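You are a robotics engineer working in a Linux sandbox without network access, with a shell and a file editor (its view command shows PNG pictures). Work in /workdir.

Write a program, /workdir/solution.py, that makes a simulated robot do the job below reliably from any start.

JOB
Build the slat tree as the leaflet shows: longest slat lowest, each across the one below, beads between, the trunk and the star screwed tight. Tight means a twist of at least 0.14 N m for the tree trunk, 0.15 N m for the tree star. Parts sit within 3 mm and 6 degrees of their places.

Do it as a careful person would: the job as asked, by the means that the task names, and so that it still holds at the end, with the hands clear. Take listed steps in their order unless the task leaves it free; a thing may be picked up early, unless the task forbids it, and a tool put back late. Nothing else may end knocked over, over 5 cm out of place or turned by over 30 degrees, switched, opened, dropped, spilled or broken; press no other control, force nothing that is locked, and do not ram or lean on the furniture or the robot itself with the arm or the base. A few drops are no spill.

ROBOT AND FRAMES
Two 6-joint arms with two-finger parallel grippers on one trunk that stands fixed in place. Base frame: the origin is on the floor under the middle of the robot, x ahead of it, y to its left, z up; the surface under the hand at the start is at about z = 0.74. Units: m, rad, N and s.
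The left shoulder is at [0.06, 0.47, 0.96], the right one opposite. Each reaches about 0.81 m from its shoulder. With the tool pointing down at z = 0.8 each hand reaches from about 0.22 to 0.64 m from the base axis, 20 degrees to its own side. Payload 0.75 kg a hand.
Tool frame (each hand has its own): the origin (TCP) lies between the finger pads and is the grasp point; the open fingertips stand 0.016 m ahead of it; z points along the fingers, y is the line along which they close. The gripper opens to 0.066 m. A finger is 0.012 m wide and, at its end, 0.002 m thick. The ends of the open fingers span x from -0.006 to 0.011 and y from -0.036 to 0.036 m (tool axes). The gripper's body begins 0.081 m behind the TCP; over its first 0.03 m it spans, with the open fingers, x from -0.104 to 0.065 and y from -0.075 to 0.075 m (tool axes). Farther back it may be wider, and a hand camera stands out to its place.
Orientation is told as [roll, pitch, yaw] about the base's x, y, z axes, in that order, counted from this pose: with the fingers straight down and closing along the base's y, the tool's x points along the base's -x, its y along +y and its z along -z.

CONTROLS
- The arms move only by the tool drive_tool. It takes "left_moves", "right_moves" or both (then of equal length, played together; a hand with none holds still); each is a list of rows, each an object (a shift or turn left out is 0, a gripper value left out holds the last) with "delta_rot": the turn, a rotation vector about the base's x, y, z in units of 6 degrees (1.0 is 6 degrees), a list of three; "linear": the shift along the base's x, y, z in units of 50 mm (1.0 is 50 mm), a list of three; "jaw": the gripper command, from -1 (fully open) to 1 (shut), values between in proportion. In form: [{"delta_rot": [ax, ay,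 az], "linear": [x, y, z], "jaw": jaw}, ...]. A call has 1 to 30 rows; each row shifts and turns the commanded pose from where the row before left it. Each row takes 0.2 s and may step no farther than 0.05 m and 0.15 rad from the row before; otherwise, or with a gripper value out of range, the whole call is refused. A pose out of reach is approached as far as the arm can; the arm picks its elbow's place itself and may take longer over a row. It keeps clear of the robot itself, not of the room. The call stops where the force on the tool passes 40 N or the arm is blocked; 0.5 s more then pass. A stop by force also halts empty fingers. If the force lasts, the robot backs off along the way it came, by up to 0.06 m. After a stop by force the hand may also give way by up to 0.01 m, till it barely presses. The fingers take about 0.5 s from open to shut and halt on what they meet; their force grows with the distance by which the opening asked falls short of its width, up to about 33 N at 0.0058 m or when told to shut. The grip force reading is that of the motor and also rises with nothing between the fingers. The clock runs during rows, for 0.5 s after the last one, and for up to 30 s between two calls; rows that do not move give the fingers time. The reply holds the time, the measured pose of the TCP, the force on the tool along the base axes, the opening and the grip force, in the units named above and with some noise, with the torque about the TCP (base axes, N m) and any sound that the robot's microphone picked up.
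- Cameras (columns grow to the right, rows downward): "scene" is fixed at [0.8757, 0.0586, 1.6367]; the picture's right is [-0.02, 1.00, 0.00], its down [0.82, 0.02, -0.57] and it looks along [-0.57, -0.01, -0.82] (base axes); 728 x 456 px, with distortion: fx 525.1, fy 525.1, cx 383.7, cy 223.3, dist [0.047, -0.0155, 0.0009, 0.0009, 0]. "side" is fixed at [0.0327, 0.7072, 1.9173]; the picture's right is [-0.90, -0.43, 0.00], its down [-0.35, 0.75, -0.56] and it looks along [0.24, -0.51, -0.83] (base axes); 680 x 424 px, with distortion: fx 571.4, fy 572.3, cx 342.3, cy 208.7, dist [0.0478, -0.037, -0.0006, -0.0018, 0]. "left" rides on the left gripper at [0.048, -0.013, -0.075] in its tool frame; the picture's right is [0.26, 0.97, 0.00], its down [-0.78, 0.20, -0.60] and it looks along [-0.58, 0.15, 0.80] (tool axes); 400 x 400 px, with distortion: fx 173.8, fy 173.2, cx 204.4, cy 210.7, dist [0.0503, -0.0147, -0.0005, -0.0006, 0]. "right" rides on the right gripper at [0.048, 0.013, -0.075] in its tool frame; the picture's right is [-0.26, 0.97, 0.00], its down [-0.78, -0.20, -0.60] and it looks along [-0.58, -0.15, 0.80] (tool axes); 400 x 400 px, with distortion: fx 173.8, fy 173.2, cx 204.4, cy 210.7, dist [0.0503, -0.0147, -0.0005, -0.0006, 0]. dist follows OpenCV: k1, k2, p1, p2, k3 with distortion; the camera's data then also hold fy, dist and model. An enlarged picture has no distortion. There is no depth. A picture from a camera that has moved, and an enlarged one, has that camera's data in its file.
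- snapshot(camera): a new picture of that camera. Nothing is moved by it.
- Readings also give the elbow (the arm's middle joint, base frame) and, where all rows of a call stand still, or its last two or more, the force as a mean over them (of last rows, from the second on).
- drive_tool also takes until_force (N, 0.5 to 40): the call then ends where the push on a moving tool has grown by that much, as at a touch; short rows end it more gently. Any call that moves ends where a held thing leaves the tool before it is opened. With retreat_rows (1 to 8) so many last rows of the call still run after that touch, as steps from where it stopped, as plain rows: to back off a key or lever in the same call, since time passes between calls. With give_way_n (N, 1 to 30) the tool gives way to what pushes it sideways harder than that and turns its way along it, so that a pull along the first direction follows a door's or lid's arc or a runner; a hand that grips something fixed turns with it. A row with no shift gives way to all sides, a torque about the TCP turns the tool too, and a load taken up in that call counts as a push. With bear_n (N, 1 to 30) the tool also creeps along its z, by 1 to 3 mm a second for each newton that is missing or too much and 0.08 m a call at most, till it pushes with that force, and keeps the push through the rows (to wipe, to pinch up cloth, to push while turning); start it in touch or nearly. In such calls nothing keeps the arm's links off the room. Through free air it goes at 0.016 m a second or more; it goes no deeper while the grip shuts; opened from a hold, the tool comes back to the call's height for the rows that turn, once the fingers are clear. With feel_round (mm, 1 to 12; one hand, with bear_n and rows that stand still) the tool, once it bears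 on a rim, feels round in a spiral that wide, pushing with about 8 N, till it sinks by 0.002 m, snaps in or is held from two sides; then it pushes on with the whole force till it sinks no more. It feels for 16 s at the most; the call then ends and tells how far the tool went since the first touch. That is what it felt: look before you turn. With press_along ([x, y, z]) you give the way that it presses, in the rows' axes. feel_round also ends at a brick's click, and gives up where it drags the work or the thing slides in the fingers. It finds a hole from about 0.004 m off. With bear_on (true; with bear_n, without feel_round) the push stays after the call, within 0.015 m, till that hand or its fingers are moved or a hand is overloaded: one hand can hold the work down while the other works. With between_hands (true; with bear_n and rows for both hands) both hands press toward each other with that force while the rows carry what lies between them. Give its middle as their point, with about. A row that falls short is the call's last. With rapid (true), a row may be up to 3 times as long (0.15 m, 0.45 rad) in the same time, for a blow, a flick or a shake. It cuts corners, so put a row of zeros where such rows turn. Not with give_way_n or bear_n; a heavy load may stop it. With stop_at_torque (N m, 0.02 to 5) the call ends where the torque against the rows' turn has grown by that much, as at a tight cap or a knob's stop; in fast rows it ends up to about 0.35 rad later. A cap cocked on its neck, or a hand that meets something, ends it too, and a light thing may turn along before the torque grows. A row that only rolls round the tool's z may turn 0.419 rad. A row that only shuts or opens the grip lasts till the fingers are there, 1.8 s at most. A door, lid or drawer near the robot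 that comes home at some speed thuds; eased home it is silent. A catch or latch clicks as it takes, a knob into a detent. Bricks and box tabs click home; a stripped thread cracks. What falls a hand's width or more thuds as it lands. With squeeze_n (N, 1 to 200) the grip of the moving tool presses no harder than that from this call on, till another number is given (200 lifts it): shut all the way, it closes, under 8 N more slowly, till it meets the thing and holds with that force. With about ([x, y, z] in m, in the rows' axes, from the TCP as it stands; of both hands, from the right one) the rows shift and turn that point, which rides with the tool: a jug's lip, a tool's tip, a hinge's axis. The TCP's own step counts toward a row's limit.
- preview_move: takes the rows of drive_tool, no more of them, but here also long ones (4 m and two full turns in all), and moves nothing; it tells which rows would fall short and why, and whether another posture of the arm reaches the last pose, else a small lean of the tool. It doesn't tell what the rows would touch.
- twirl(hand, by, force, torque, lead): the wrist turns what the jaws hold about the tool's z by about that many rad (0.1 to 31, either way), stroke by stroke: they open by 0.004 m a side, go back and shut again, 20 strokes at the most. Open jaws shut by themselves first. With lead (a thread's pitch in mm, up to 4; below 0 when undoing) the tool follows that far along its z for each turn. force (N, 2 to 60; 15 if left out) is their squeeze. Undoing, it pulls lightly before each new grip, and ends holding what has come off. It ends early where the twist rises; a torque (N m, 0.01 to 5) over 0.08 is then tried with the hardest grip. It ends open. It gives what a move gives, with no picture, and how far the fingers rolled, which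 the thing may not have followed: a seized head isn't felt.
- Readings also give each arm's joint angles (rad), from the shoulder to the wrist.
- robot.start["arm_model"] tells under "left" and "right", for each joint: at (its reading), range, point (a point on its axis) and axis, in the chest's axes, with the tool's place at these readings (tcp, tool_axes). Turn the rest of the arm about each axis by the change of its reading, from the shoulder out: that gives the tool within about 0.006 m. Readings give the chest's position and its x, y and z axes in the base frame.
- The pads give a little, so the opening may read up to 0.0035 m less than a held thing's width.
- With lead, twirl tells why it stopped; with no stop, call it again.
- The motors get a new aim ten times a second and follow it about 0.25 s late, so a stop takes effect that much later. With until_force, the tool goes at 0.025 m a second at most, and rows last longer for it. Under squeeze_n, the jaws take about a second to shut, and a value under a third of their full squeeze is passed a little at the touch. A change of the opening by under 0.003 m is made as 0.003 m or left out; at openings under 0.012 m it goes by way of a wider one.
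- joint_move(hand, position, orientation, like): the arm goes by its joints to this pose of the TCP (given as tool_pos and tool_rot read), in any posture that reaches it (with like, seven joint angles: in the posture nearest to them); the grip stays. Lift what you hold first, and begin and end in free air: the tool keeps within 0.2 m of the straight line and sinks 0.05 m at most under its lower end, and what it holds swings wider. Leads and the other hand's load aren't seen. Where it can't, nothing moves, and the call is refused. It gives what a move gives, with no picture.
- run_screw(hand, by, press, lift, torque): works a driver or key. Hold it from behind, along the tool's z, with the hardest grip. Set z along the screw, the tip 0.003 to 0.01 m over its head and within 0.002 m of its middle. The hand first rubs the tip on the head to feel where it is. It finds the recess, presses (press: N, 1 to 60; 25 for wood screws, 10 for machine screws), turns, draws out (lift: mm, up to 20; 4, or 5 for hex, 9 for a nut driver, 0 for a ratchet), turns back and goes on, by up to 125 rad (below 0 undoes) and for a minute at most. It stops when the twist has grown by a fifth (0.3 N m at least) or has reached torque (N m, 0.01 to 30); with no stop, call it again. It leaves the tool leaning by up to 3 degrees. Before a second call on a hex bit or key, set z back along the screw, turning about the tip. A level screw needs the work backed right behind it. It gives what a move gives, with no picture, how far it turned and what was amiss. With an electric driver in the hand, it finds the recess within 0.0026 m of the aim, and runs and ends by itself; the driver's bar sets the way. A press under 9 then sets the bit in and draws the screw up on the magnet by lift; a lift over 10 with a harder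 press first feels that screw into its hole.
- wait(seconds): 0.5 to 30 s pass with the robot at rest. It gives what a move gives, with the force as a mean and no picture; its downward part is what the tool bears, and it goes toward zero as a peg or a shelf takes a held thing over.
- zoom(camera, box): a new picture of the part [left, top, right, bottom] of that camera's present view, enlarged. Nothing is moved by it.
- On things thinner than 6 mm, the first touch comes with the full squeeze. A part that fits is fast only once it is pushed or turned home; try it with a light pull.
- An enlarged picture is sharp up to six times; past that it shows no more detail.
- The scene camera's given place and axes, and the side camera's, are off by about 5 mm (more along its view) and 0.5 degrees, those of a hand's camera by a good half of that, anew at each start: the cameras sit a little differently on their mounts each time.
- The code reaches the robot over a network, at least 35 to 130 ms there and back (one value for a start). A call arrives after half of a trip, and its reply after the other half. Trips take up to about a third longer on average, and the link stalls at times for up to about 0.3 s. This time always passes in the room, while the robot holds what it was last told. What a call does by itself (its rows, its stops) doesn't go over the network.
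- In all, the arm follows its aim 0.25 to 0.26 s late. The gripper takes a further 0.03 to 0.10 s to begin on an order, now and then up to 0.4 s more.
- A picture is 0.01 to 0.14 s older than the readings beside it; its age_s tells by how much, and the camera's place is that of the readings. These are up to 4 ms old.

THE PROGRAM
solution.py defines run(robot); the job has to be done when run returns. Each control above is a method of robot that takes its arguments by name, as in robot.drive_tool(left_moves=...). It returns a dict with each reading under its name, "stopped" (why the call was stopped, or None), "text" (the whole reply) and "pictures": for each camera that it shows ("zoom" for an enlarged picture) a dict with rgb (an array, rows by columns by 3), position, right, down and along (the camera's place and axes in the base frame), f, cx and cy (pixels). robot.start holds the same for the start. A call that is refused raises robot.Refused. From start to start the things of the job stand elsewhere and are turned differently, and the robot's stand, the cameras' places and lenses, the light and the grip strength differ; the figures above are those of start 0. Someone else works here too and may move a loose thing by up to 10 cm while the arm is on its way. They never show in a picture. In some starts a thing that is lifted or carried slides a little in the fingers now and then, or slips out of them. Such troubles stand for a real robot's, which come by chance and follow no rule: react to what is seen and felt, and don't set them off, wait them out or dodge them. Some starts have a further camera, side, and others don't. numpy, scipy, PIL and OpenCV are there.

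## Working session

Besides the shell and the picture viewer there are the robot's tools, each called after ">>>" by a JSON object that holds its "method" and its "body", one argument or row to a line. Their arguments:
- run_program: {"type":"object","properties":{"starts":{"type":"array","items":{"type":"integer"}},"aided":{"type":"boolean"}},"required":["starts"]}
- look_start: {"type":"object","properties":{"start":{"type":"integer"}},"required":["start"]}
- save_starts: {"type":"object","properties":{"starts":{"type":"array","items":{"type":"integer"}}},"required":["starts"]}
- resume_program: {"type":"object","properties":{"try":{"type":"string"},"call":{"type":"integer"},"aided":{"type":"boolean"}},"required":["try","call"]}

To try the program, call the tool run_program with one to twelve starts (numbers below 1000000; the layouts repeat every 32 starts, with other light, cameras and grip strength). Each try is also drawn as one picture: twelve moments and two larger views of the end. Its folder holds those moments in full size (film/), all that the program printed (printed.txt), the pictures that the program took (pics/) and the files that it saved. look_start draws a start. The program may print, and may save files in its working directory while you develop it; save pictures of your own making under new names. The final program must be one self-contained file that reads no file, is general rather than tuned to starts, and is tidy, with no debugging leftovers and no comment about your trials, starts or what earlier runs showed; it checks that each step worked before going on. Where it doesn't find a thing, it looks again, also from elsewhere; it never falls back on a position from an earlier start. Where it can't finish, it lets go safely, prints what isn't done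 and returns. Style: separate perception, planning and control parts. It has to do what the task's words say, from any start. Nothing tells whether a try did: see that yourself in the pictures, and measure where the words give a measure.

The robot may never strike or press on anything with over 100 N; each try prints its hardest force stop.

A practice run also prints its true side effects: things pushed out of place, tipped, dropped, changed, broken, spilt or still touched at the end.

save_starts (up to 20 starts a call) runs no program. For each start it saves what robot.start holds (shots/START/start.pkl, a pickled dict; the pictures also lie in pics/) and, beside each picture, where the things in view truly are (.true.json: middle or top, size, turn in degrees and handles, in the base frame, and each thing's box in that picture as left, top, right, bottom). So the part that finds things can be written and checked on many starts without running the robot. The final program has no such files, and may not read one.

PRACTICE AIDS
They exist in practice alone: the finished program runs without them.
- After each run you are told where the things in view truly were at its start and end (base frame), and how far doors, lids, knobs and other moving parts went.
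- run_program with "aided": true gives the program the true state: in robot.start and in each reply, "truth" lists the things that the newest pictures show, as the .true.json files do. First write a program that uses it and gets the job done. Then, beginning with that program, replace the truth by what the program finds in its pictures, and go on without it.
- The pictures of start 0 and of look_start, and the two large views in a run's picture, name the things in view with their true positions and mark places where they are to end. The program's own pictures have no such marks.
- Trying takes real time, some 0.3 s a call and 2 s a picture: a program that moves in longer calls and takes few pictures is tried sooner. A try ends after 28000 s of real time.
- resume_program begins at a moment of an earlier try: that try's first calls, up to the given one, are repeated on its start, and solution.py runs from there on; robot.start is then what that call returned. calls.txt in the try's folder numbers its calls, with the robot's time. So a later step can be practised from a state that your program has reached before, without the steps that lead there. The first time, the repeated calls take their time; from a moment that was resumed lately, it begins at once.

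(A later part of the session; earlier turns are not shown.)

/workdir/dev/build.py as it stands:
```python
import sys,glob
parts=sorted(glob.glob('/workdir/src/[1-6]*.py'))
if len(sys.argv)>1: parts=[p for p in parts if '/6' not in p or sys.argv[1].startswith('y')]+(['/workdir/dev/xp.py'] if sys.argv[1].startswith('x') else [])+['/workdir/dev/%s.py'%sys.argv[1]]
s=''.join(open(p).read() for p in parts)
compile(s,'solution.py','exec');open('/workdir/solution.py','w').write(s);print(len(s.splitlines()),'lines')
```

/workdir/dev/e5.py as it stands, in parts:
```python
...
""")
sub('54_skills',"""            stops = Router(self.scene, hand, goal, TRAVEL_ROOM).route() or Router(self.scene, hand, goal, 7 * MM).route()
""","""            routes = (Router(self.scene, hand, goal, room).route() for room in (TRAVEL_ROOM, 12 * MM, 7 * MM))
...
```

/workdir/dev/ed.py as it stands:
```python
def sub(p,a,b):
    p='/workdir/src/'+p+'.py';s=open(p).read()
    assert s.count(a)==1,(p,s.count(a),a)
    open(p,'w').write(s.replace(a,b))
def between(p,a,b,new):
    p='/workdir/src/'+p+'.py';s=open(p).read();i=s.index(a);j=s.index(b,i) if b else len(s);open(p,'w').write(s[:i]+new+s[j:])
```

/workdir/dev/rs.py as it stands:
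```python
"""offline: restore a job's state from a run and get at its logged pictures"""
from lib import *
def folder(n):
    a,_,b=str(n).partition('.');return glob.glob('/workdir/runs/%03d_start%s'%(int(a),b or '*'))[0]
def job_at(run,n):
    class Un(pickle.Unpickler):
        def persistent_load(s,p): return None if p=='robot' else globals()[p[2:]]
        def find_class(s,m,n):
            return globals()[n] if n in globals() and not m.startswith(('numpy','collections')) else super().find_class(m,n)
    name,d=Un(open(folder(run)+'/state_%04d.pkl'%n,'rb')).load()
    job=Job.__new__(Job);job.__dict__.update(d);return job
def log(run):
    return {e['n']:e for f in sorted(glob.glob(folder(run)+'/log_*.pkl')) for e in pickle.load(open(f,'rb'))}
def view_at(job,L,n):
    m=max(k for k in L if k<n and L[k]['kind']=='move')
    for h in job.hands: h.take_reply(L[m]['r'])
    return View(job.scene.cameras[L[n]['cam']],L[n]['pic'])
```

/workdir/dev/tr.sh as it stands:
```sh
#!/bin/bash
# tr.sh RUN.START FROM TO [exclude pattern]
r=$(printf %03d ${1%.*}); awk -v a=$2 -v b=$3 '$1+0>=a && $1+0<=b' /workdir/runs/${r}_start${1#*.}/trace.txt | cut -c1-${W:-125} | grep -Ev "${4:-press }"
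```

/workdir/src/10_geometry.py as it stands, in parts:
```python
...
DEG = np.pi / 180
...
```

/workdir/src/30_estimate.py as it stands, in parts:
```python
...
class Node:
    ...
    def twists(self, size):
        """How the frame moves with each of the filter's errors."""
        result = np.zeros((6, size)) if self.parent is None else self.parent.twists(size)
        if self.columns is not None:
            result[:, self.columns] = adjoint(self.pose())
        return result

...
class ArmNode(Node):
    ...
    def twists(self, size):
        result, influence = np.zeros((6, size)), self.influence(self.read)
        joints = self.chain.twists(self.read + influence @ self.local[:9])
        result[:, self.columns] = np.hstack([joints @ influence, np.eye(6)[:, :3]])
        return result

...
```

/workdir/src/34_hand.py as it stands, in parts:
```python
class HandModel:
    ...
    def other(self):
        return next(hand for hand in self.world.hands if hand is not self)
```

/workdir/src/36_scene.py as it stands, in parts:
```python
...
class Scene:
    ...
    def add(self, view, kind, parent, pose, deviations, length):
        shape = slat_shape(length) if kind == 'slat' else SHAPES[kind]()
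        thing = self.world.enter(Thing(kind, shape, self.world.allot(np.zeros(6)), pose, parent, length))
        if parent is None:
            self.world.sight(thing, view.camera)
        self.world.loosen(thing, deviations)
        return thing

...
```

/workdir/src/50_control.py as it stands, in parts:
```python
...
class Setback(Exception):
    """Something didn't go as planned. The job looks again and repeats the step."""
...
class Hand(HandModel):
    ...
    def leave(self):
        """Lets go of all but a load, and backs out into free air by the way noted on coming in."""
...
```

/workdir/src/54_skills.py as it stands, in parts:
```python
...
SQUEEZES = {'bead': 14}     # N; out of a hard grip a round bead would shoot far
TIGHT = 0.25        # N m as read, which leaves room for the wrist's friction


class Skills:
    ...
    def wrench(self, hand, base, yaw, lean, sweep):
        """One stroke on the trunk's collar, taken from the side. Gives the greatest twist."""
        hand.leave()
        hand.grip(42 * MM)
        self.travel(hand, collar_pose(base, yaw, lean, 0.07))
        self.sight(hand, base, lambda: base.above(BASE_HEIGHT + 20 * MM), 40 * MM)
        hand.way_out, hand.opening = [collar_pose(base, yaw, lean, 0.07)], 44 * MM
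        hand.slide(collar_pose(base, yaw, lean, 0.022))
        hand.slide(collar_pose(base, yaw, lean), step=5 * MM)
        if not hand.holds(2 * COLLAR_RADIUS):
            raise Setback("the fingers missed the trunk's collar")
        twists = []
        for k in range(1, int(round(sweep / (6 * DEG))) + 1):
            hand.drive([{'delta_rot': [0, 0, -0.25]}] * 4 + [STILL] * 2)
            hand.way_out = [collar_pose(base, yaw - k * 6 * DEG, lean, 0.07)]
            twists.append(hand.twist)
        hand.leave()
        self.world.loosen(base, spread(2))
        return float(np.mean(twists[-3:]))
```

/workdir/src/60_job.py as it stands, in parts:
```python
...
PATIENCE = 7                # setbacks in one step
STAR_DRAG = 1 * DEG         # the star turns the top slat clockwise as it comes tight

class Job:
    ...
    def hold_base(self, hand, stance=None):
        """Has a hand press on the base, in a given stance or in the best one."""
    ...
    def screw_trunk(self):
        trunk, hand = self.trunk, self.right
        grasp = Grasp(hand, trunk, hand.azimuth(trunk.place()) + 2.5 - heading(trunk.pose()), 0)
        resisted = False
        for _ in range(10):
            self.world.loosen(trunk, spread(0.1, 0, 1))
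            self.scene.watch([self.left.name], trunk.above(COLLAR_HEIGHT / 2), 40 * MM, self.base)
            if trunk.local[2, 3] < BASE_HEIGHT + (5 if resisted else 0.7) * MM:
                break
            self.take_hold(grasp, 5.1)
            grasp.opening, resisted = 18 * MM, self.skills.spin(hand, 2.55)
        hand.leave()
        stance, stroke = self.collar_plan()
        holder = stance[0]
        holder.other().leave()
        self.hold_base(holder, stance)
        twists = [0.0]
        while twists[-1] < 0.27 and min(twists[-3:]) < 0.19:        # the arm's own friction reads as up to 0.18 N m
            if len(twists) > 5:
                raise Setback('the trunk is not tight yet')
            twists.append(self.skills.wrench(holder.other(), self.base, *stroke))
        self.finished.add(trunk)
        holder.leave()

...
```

```bash
cd /workdir/dev; cat > z.py <<'E'
from rs import *
import sys,re
for r in sys.argv[1:]:
  L=log(r);last=None;out=[];ns=[n for n in sorted(L) if L[n]['tag']=='wrench']
  for n in range(ns[0],ns[-1]+12):
    e=L[n]
    if e['kind']=='pic' and e.get('truth'):
        T=e['truth'];g=lambda nm:[int(t['yaw']) for t in T if t['name'].endswith(nm)]
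        if g('base') and g('trunk'):
            s='[b%d rel%d]'%(g('base')[0],(g('trunk')[0]-g('base')[0]+180)%360-180)
            if s!=last: out.append(s)
            last=s
    elif e['kind']=='move' and e['tag']=='wrench':
        for h in('left','right'):
            rows=e['args'].get(h+'_moves')
            if rows and rows[0].get('delta_rot')==[0,0,-0.25]: out.append('%.2f'%e['r'][h+'_ft_torque'][2])
  e=[L[n] for n in sorted(L) if L[n]['kind']=='pic' and L[n].get('truth')][-1];T=e['truth'];g=lambda nm:[int(t['yaw']) for t in T if t['name'].endswith(nm)]
  print(r,' '.join(out),'END',(g('trunk')[0]-g('base')[0]+180)%360-180 if g('base') and g('trunk') else '?')
E
python z.py 41.197 41.194 41.195 41.196 41.198 41.199 41.200 41.201 41.202 41.203 41.204 41.216; cd ..; ./dev/tr.sh 41.197 150 330 "^ *[0-9]* *[0-9]* *\. \|again\|press \|REFIT" | cut -c1-150 | tail -70
```

```text
41.197 [b125 rel-9] 0.23 0.05 0.20 0.16 0.18 0.18 [b125 rel-58] 0.26 0.23 0.22 0.20 0.17 0.20 [b126 rel-105] 0.23 0.21 0.21 0.23 0.15 0.22 [b127 rel-150] 0.21 0.21 0.23 0.20 0.19 0.21 [b128 rel161] END 137
41.194 [b-66 rel89] 0.33 0.23 0.27 0.28 0.26 0.29 [b-66 rel75] END 72
41.195 [b-164 rel28] 0.22 0.20 0.32 0.32 0.32 0.21 [b-164 rel10] END 8
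41.196 [b-113 rel71] 0.20 0.21 0.20 0.04 0.21 0.18 [b-109 rel41] 0.26 0.29 0.35 0.37 0.47 0.50 [b-110 rel13] END 13
41.198 [b-110 rel110] 0.37 0.35 0.33 0.10 0.33 0.44 [b-110 rel96] END 90
41.199 [b-113 rel-33] 0.17 0.31 0.32 0.30 0.37 0.40 [b-113 rel-48] END -52
41.200 [b-10 rel-85] 0.19 0.20 0.21 0.18 0.13 0.15 [b-10 rel-114] 0.20 0.25 0.36 0.35 0.39 0.41 [b-10 rel-146] END -148
41.201 [b164 rel43] 0.26 0.25 0.20 0.18 0.35 0.37 [b166 rel27] END 26
41.202 [b102 rel137] 0.09 0.27 0.30 0.27 0.30 0.25 [b101 rel120] END 117
41.203 [b-124 rel-4] 0.22 0.21 0.24 0.31 0.29 0.32 [b-123 rel-30] END -38
41.204 [b15 rel-124] 0.26 0.23 0.34 0.36 0.40 0.43 [b15 rel-142] END -143
41.216 [b-30 rel-73] 0.24 0.26 0.24 0.21 0.23 0.19 [b-30 rel-105] 0.22 0.21 0.18 0.19 0.26 0.26 [b-30 rel-137] 0.34 0.39 0.41 0.29 0.31 0.31 [b-32 rel-151] END -153
 217   342    press right [-0. -0. -3.] lag [-2.6 -1.9 -9.6] z 770.1
 220   348  screw_trunk
 221   348   . lez 0.1mm 0.0deg ba9 tr8 0.1s
 225   357   . ri 0.5mm 0.1deg ho9 ba8 sl9 be9 be9 tr9 0.2s
 226   357   . riz 0.5mm 0.1deg ba6 tr8 0.1s
 228   361   . ri 0.7mm 0.1deg ho9 ba7 be9 be9 tr9 0.3s
 232   367   holds (True, 0.0045)
 233   370   roll 1.26 False 0.07 q6 -1.25
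 234   374   roll 1.28 False 0.04 q6 0.04
 235   377   roll 1.25 False 0.01 q6 1.29
 236   380   roll 1.26 False 0.01 q6 2.56
 236   380   spin (False, 0.01, 'gap 4.7', 'z 29.8')
 237   380   . lez 0.1mm 0.0deg ba9 tr9 0.1s
 237   380   regrip G(right trunk lean0 off0 c0.00) base 5.1
 239   382    . ri 0.3mm 0.1deg ho9 ba8 be9 be9 st9 tr6 0.3s
 240   386    roll -5.10 False -0.01 q6 -2.54
 241   386    . ri 0.2mm 0.1deg ho9 ba8 be9 BE0 be9 tr9 0.5s
 242   387    holds (True, 0.0047)
 243   391   roll 1.27 False 0.05 q6 -1.28
 244   394   roll 1.29 False 0.04 q6 0.01
 245   397   roll 1.27 False 0.06 q6 1.28
 246   400   roll 1.27 False 0.07 q6 2.55
 246   400   spin (False, 0.07, 'gap 4.7', 'z 29.4')
 247   400   . lez 0.1mm 0.0deg ba7 tr7 0.1s
 247   400   regrip G(right trunk lean0 off0 c0.00) base 5.1
 249   402    . ri 0.5mm 0.1deg ho9 ba8 be9 be9 st9 tr7 0.3s
 250   406    roll -5.10 False 0.0 q6 -2.54
 251   406    . ri 0.4mm 0.2deg ho9 ba7 be9 BE0 be9 tr9 0.4s
 252   407    holds (True, 0.0047)
 253   410   roll 1.27 False 0.08 q6 -1.28
 254   414   roll 1.29 False 0.01 q6 0.01
 255   417   roll 1.27 False 0.1 q6 1.28
 256   420   roll 1.27 False 0.01 q6 2.56
 256   420   spin (False, 0.01, 'gap 4.7', 'z 26.9')
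 257   420   . lez 0.1mm 0.0deg ba9 tr8 0.1s
 257   420   regrip G(right trunk lean0 off0 c0.00) base 5.1
 259   422    . ri 0.4mm 0.1deg ho9 ba8 be9 be9 st9 tr7 0.3s
 260   426    roll -5.10 False -0.01 q6 -2.53
 261   426    . ri 0.6mm 0.1deg ho9 ba8 be9 be9 tr9 0.5s
 262   427    holds (True, 0.0047)
 263   430   roll 1.27 False 0.06 q6 -1.28
 264   434   roll 1.29 False 0.07 q6 0.00
 265   437   roll 1.27 False 0.02 q6 1.28
 266   440   roll 1.27 False 0.02 q6 2.56
 266   440   spin (False, 0.02, 'gap 4.7', 'z 25.7')
 267   440   . lez 0.0mm 0.0deg ba9 tr9 0.1s
 269   444   wrench right base 2.06 0.977 0.628
 274   460    . ri 0.8mm 0.3deg ho9 ba8 sl6? sl8? sl9? sl9? be9 be6 tr9 0.2s
 275   460    . riz 0.6mm 0.1deg ba6 be9 be9 be9 tr8 0.1s
 278   466    holds (True, 0.0238)
 286   481    = 0.17333333333333334
 286   481   wrench right base 2.06 0.977 0.628
 289   486    . ri 0.6mm 0.2deg ho9 ba8 SL5 sl8? sl9? sl9? be9 be6 tr9 0.4s
 290   486    . riz 0.2mm 0.0deg BA5 be9 be9 be9 tr9 0.3s
 290   486      again ri ba6(16) tr9(81)
 293   492    holds (True, 0.0234)
 301   508    = 0.19000000000000003
 301   508   wrench right base 2.06 0.977 0.628
 304   512    . ri 0.6mm 0.2deg ho9 ba8 SL5 sl9? sl8? sl9? be9 be9 be7 tr9 0.6s
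 305   512    . riz 0.1mm 0.0deg BA5 be9 be9 be9 tr9 0.3s
 305   512      again ri BA5(7) tr9(86)
 305   512      REFIT base 0.1mm 1.1deg
 308   519    holds (True, 0.023)
 316   534    = 0.19999999999999998
 316   534   wrench right base 2.06 0.977 0.628
 319   539    . ri 0.6mm 0.2deg ho9 ba7 SL5 sl8? sl8? sl9? be8 be9 be7 tr8 0.5s
 320   539    . riz 0.2mm 0.0deg BA4 be9 be9 be9 tr8 0.4s
 320   539      again ri ba6(13) tr9(77)
 320   539      REFIT base 0.6mm 2.3deg
 323   545    holds (True, 0.0232)
```

```bash
cd /workdir/dev; cat > wr.py <<'E'
from rs import *
import sys,re
def one(r):
  L=log(r);last=None;out=[];ns=[n for n in sorted(L) if L[n]['tag']=='wrench'];h0=None
  for n in range(ns[0],ns[-1]+12):
    e=L[n]
    if e['kind']=='pic' and e.get('truth'):
        T=e['truth'];g=lambda nm:[int(t['yaw']) for t in T if t['name'].endswith(nm)]
        if g('base') and g('trunk'):
            s=(g('base')[0],(g('trunk')[0]-g('base')[0]+180)%360-180)
            if last and s!=last and abs(s[1]-last[1])+abs(s[0]-last[0])>1: out.append('[t%d b%d]'%((last[1]-s[1]+90)%360-90,(last[0]-s[0]+180)%360-180))
            last=s
    elif e['kind']=='move' and e['tag']=='wrench':
        for h in('left','right'):
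            rows=e['args'].get(h+'_moves')
            if rows and rows[0].get('delta_rot')==[0,0,-0.25]: out.append('%.2f'%e['r'][h+'_ft_torque'][2]);h0=h
            elif rows and 'jaw' in rows[0] and rows[0]['jaw']>.9: out.append('\n    %s shut %.2f F%.0f |'%(h[0],e['r'][h+'_ft_torque'][2],e['r'][h+'_finger_force']));h0=None
            elif rows and 'jaw' in rows[0] and h==h0: out.append('| open %.2f dyaw %.1f'%(e['r'][h+'_ft_torque'][2],(e['r'][h+'_tool_rot'][2]-L[n-1]['r'][h+'_tool_rot'][2])/DEG));h0=None
  e=[L[n] for n in sorted(L) if L[n]['kind']=='pic' and L[n].get('truth')][-1];T=e['truth'];g=lambda nm:[int(t['yaw']) for t in T if t['name'].endswith(nm)]
  print(r,' '.join(out),'STAR',(last[1]-(g('trunk')[0]-g('base')[0])+180)%360-180 if g('base') and g('trunk') else '?')
for r in sys.argv[1:]:
  for d in sorted(glob.glob('../runs/%03d_start%s'%(int(r.split('.')[0]),(r+'.*').split('.')[1]))):
    try: one('%d.%s'%(int(d[8:11]),d.split('start')[1]))
    except Exception as x: print(d,x)
E
python wr.py 41 38 37
```

```text
41.194 
    r shut -0.10 F27 | 0.33 0.23 0.27 0.28 0.26 0.29 | open 0.05 dyaw 0.0 [t14 b0] STAR 3
41.195 
    r shut -0.04 F33 | 0.22 0.20 0.32 0.32 0.32 0.21 | open 0.11 dyaw -1.0 [t18 b0] STAR 2
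41.196 
    r shut 0.18 F32 | 0.20 0.21 0.20 0.04 0.21 0.18 | open 0.11 dyaw 0.0 [t30 b-4] 
    r shut -0.18 F32 | 0.26 0.29 0.35 0.37 0.47 0.50 | open 0.19 dyaw -1.1 [t28 b1] STAR 0
41.197 
    r shut 0.13 F33 | 0.23 0.05 0.20 0.16 0.18 0.18 | open -0.02 dyaw 0.0 [t49 b0] 
    r shut -0.06 F33 | 0.26 0.23 0.22 0.20 0.17 0.20 | open -0.02 dyaw 0.0 [t47 b-1] 
    r shut -0.22 F33 | 0.23 0.21 0.21 0.23 0.15 0.22 | open 0.04 dyaw 0.1 [t45 b-1] 
    r shut 0.11 F33 | 0.21 0.21 0.23 0.20 0.19 0.21 | open 0.01 dyaw 0.0 [t49 b-1] STAR 24
41.198 
    r shut 0.08 F31 | 0.37 0.35 0.33 0.10 0.33 0.44 | open 0.05 dyaw 0.3 [t14 b0] STAR 6
41.199 
    r shut -0.17 F26 | 0.17 0.31 0.32 0.30 0.37 0.40 | open 0.17 dyaw -1.8 [t15 b0] STAR 4
41.200 
    r shut 0.06 F31 | 0.19 0.20 0.21 0.18 0.13 0.15 | open 0.04 dyaw 0.2 [t29 b0] 
    r shut -0.03 F32 | 0.20 0.25 0.36 0.35 0.39 0.41 | open 0.01 dyaw 0.2 [t32 b0] STAR 2
41.201 
    r shut -0.07 F30 | 0.26 0.25 0.20 0.18 0.35 0.37 | open 0.06 dyaw -1.4 [t16 b-2] STAR 1
41.202 
    r shut -0.06 F33 | 0.09 0.27 0.30 0.27 0.30 0.25 | open 0.00 dyaw 0.3 [t17 b1] STAR 3
41.203 
    r shut 0.10 F33 | 0.22 0.21 0.24 0.31 0.29 0.32 | open 0.01 dyaw 0.1 [t26 b-1] STAR 8
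41.204 
    r shut -0.22 F34 | 0.26 0.23 0.34 0.36 0.40 0.43 | open -0.08 dyaw -0.7 [t18 b0] STAR 1
41.216 
    r shut -0.13 F24 | 0.24 0.26 0.24 0.21 0.23 0.19 | open -0.04 dyaw -0.6 [t32 b0] 
    r shut -0.22 F24 | 0.22 0.21 0.18 0.19 0.26 0.26 | open 0.13 dyaw -0.9 [t32 b0] 
    r shut -0.21 F24 | 0.34 0.39 0.41 0.29 0.31 0.31 | open -0.11 dyaw -1.4 [t14 b2] STAR 2
38.170 
    r shut -0.03 F33 | 0.27 0.35 0.38 0.29 0.35 0.20 | open -0.04 dyaw -0.2 [t16 b0] STAR 1
38.171 
    r shut -0.01 F30 | 0.28 0.24 0.31 0.32 0.18 0.36 | open -0.04 dyaw -0.2 [t16 b1] STAR 4
38.172 
    r shut -0.13 F33 | 0.22 0.31 0.35 0.42 0.42 0.42 | open 0.15 dyaw -1.0 [t18 b0] STAR 0
38.173 
    r shut -0.06 F33 | 0.28 0.36 0.38 0.07 0.30 0.19 | open -0.01 dyaw 0.0 [t13 b-1] 
    r shut -0.05 F33 | 0.20 0.36 0.45 0.40 0.38 0.41 | open 0.00 dyaw -0.7 [t12 b4] STAR 0
38.174 
    r shut -0.11 F30 | 0.30 0.22 0.15 0.22 0.05 0.10 | open 0.05 dyaw -0.5 [t16 b2] 
    r shut -0.16 F29 | 0.41 0.37 0.21 0.25 0.19 0.11 | open -0.04 dyaw -0.2 [t1 b2] 
    r shut -0.04 F29 | 0.33 0.15 0.36 0.50 0.45 0.45 | open 0.09 dyaw -0.2 [t7 b11] STAR 0
38.175 
    r shut 0.13 F29 | 0.22 0.25 0.20 0.21 0.21 0.24 | open 0.11 dyaw 0.3 [t43 b-2] 
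    r shut -0.04 F29 | 0.24 0.17 0.17 0.27 0.31 0.30 | open 0.14 dyaw -1.6 [t42 b-1] STAR 9
38.176 
    r shut 0.12 F20 | 0.31 0.38 0.28 0.33 0.22 0.12 | open 0.00 dyaw -0.2 [t11 b-1] 
    r shut 0.03 F20 | 0.26 0.39 0.34 0.38 0.36 0.34 | open 0.09 dyaw -1.2 [t8 b0] STAR 1
38.177 
    r shut -0.15 F26 | 0.23 0.31 0.32 0.24 0.19 0.27 | open 0.00 dyaw -0.1 [t10 b2] 
    r shut -0.20 F26 | 0.39 0.23 0.30 0.42 0.27 0.25 | open 0.05 dyaw -1.2 [t8 b3] STAR 0
38.178 
    r shut -0.13 F33 | 0.23 0.26 0.35 0.41 0.32 0.35 | open 0.03 dyaw -0.6 [t13 b0] STAR 4
38.179 
    r shut 0.20 F33 | 0.26 0.27 0.30 0.21 0.34 0.37 | open 0.13 dyaw -2.8 [t18 b-1] STAR 0
38.180 
    r shut -0.11 F33 | 0.22 0.17 0.04 0.25 0.30 0.33 | open 0.00 dyaw -0.4 [t17 b0] STAR 13
38.181 
    r shut -0.09 F28 | 0.28 0.25 0.29 0.32 0.30 0.24 | open 0.10 dyaw -1.5 [t13 b0] STAR 4
37.158 
    r shut 0.12 F33 | 0.35 0.35 0.41 0.31 0.45 0.31 | open -0.01 dyaw 0.1 [t29 b0] STAR -1
37.159 
    r shut -0.14 F32 | 0.35 0.45 0.29 0.32 0.31 0.21 | open -0.16 dyaw -2.5 [t15 b1] STAR 2
37.160 
    r shut -0.21 F24 | 0.24 0.27 0.31 0.28 0.25 0.36 | open -0.07 dyaw 0.0 [t17 b0] STAR 0
37.161 
    r shut -0.11 F21 | 0.25 0.19 0.28 0.25 0.22 0.20 | open 0.19 dyaw 0.6 [t25 b-1] 
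    r shut -0.06 F21 | 0.30 0.34 0.41 0.42 0.43 0.46 | open -0.03 dyaw -0.7 [t28 b0] STAR 2
37.162 
    r shut -0.13 F25 | 0.22 0.28 0.34 0.36 0.19 0.30 | open -0.02 dyaw -0.5 [t13 b0] STAR 4
37.163 
    r shut 0.02 F29 | 0.19 0.22 0.17 0.15 0.18 0.04 | open -0.01 dyaw 0.9 [t27 b-1] 
    r shut -0.22 F29 | 0.19 0.23 0.28 0.31 0.28 0.11 | open -0.01 dyaw 0.5 [t27 b0] 
    r shut 0.00 F29 | 0.19 0.22 0.33 0.39 0.37 0.31 | open 0.04 dyaw -1.5 [t11 b3] STAR 0
37.164 
    r shut -0.14 F33 | 0.35 0.38 0.26 0.20 0.25 0.21 | open -0.05 dyaw -2.5 [t17 b0] 
    r shut 0.13 F33 | 0.40 0.18 0.44 0.14 0.32 0.32 | open 0.17 dyaw -1.4 [t6 b0] 
    r shut 0.15 F33 | 0.24 0.36 0.38 0.28 0.15 0.26 | open 0.17 dyaw -2.1 STAR 1
37.165 
    r shut -0.14 F33 | 0.21 0.29 0.32 0.30 0.33 0.37 | open 0.15 dyaw -1.1 [t18 b0] STAR 1
37.166 
    r shut 0.11 F20 | 0.34 0.40 0.23 0.33 0.28 0.33 | open -0.07 dyaw -1.0 [t13 b1] STAR 6
37.167 
    r shut 0.03 F33 | 0.29 0.30 0.33 0.36 0.35 0.40 | open -0.01 dyaw -1.9 [t17 b0] STAR 4
37.168 
    r shut 0.03 F29 | 0.27 0.00 0.36 0.34 0.38 0.41 | open 0.03 dyaw 0.1 [t22 b0] STAR 1
37.169 
    r shut -0.06 F33 | 0.11 0.24 0.33 0.29 0.39 0.44 | open 0.07 dyaw -0.2 [t17 b1] STAR 0
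```

```bash
cd /workdir/dev; cat > e.py <<'E'
from ed import *
f='60_job'
between(f,"        self.hold_base(holder, stance)\n        twists = [0.0]","        self.finished.add(trunk)",'''        least, twists = RESISTING - 0.03 * self.setbacks['screw the trunk tight'], []
        while sum(twist > least for twist in twists) < 2:       # the first stroke that is resisted may only have seated it
            if len(twists) > 7:
                raise Setback('the trunk is not tight yet')
            self.hold_base(holder, stance)
            twists.append(self.skills.wrench(holder.other(), self.base, *stroke))
''')
sub(f,'''STAR_DRAG = 1 * DEG ''','''RESISTING = 0.28            # N m as read at the collar, with the arm's friction; less will do once strokes fall short of it
STAR_DRAG = 1 * DEG ''')
f='54_skills'
sub(f,'''taken from the side. Gives the greatest twist."""''','''taken from the side. Gives the mean of the greatest twists."""''')
sub(f,'''            twists.append(hand.twist)
        hand.leave()''','''            twists.append(hand.twist)
            if hand.twist > AMPLE:
                break
        hand.leave()''')
sub(f,"return float(np.mean(twists[-3:]))","return float(np.mean(sorted(twists)[-3:]))")
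sub(f,'''which leaves room for the wrist's friction
''','''which leaves room for the wrist's friction
AMPLE = 0.42        # N m as read at the trunk's collar, where the whole arm's friction adds to it
''')
E
python e.py; diff -r src_bak9 ../src | grep '^[<>]' | tail -32; sed -n '/def screw_trunk/,/def add_layer/p' ../src/60_job.py; python build.py y1; rm -rf ../runs/041_*/pics; df -h /workdir | tail -1
```

```text
>     def square_yaws(self, k):
>         """A slat's headings if square to the lowest slat and to the one below. It is set between, so that errors don't add up."""
<         return ideal + lead + wrap(heading(self.stack[k - 2].pose()) + np.pi / 2 - ideal, np.pi) / 2
>         return ideal + lead + np.array([0, wrap(heading(self.stack[k - 2].pose()) + np.pi / 2 - ideal, np.pi)])
<         return wrap(self.slat_yaw(k) - heading(self.stack[k].pose()), np.pi)
>         """The turns that would bring a slat to each of these headings."""
>         yaws = self.square_yaws(k)
>         return wrap(yaws[0] - heading(self.stack[k].pose()), np.pi) + yaws - yaws[0]
<         leeway = ((1.4 if k == TOP else 2.2) + 0.5 * self.squarings[k]) * DEG + extra
<         return not any(hand.load() for hand in self.hands) and self.squarings[k] < 7 and abs(self.askew(k)) > leeway
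>         leeway = ((1.9 if k == TOP else 2.4) + 0.35 * self.squarings[k]) * DEG + extra
>         return not any(hand.load() for hand in self.hands) and self.squarings[k] < 7 and np.abs(self.askew(k)).max() > leeway
<         self.hold_base(holder, stance)
<         twists = [0.0]
<         while twists[-1] < 0.27 and min(twists[-3:]) < 0.19:        # the arm's own friction reads as up to 0.18 N m
<             if len(twists) > 5:
>         least, twists = RESISTING - 0.03 * self.setbacks['screw the trunk tight'], []
>         while sum(twist > least for twist in twists) < 2:       # the first stroke that is resisted may only have seated it
>             if len(twists) > 7:
>             self.hold_base(holder, stance)
<             yaws = self.slat_yaw(k) + ANY_YAW[::12] if part.kind == 'slat' else ANY_YAW
>             yaws = self.square_yaws(k).mean() + ANY_YAW[::12] if part.kind == 'slat' else ANY_YAW
<         self.squarings[k] += 1 if abs(self.askew(k)) < 12 * DEG else 0.25
<         grasp = self.planner.squaring(slat, np.clip(self.askew(k), -10 * DEG, 10 * DEG), self.world.family(self.base))
>         angle = self.askew(k).mean()
>         self.squarings[k] += 1 if abs(angle) < 12 * DEG else 0.25
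>         grasp = self.planner.squaring(slat, np.clip(angle, -10 * DEG, 10 * DEG), self.world.family(self.base))
>         self.squarings[TOP] = 0
<             jolted = self.needs_squaring(TOP, 1.5 * DEG)
>             jolted = self.needs_squaring(TOP, 1.2 * DEG)
<         if any(abs(self.askew(k)) > 6 * DEG for k in range(2, len(LAYERS), 2)):
>         if any(np.abs(self.askew(k)).max() > 6 * DEG for k in range(2, len(LAYERS), 2)):
    def screw_trunk(self):
        trunk, hand = self.trunk, self.right
        grasp = Grasp(hand, trunk, hand.azimuth(trunk.place()) + 2.5 - heading(trunk.pose()), 0)
        resisted = False
        for _ in range(10):
            self.world.loosen(trunk, spread(0.1, 0, 1))
            self.scene.watch([self.left.name], trunk.above(COLLAR_HEIGHT / 2), 40 * MM, self.base)
            if trunk.local[2, 3] < BASE_HEIGHT + (5 if resisted else 0.7) * MM:
                break
            self.take_hold(grasp, 5.1)
            grasp.opening, resisted = 18 * MM, self.skills.spin(hand, 2.55)
        hand.leave()
        stance, stroke = self.collar_plan()
        holder = stance[0]
        holder.other().leave()
        least, twists = RESISTING - 0.03 * self.setbacks['screw the trunk tight'], []
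        while sum(twist > least for twist in twists) < 2:       # the first stroke that is resisted may only have seated it
            if len(twists) > 7:
                raise Setback('the trunk is not tight yet')
            self.hold_base(holder, stance)
            twists.append(self.skills.wrench(holder.other(), self.base, *stroke))
        self.finished.add(trunk)
        holder.leave()

    def add_layer(self):
2881 lines
/dev/vda        252G   28G   54G  34% /
```

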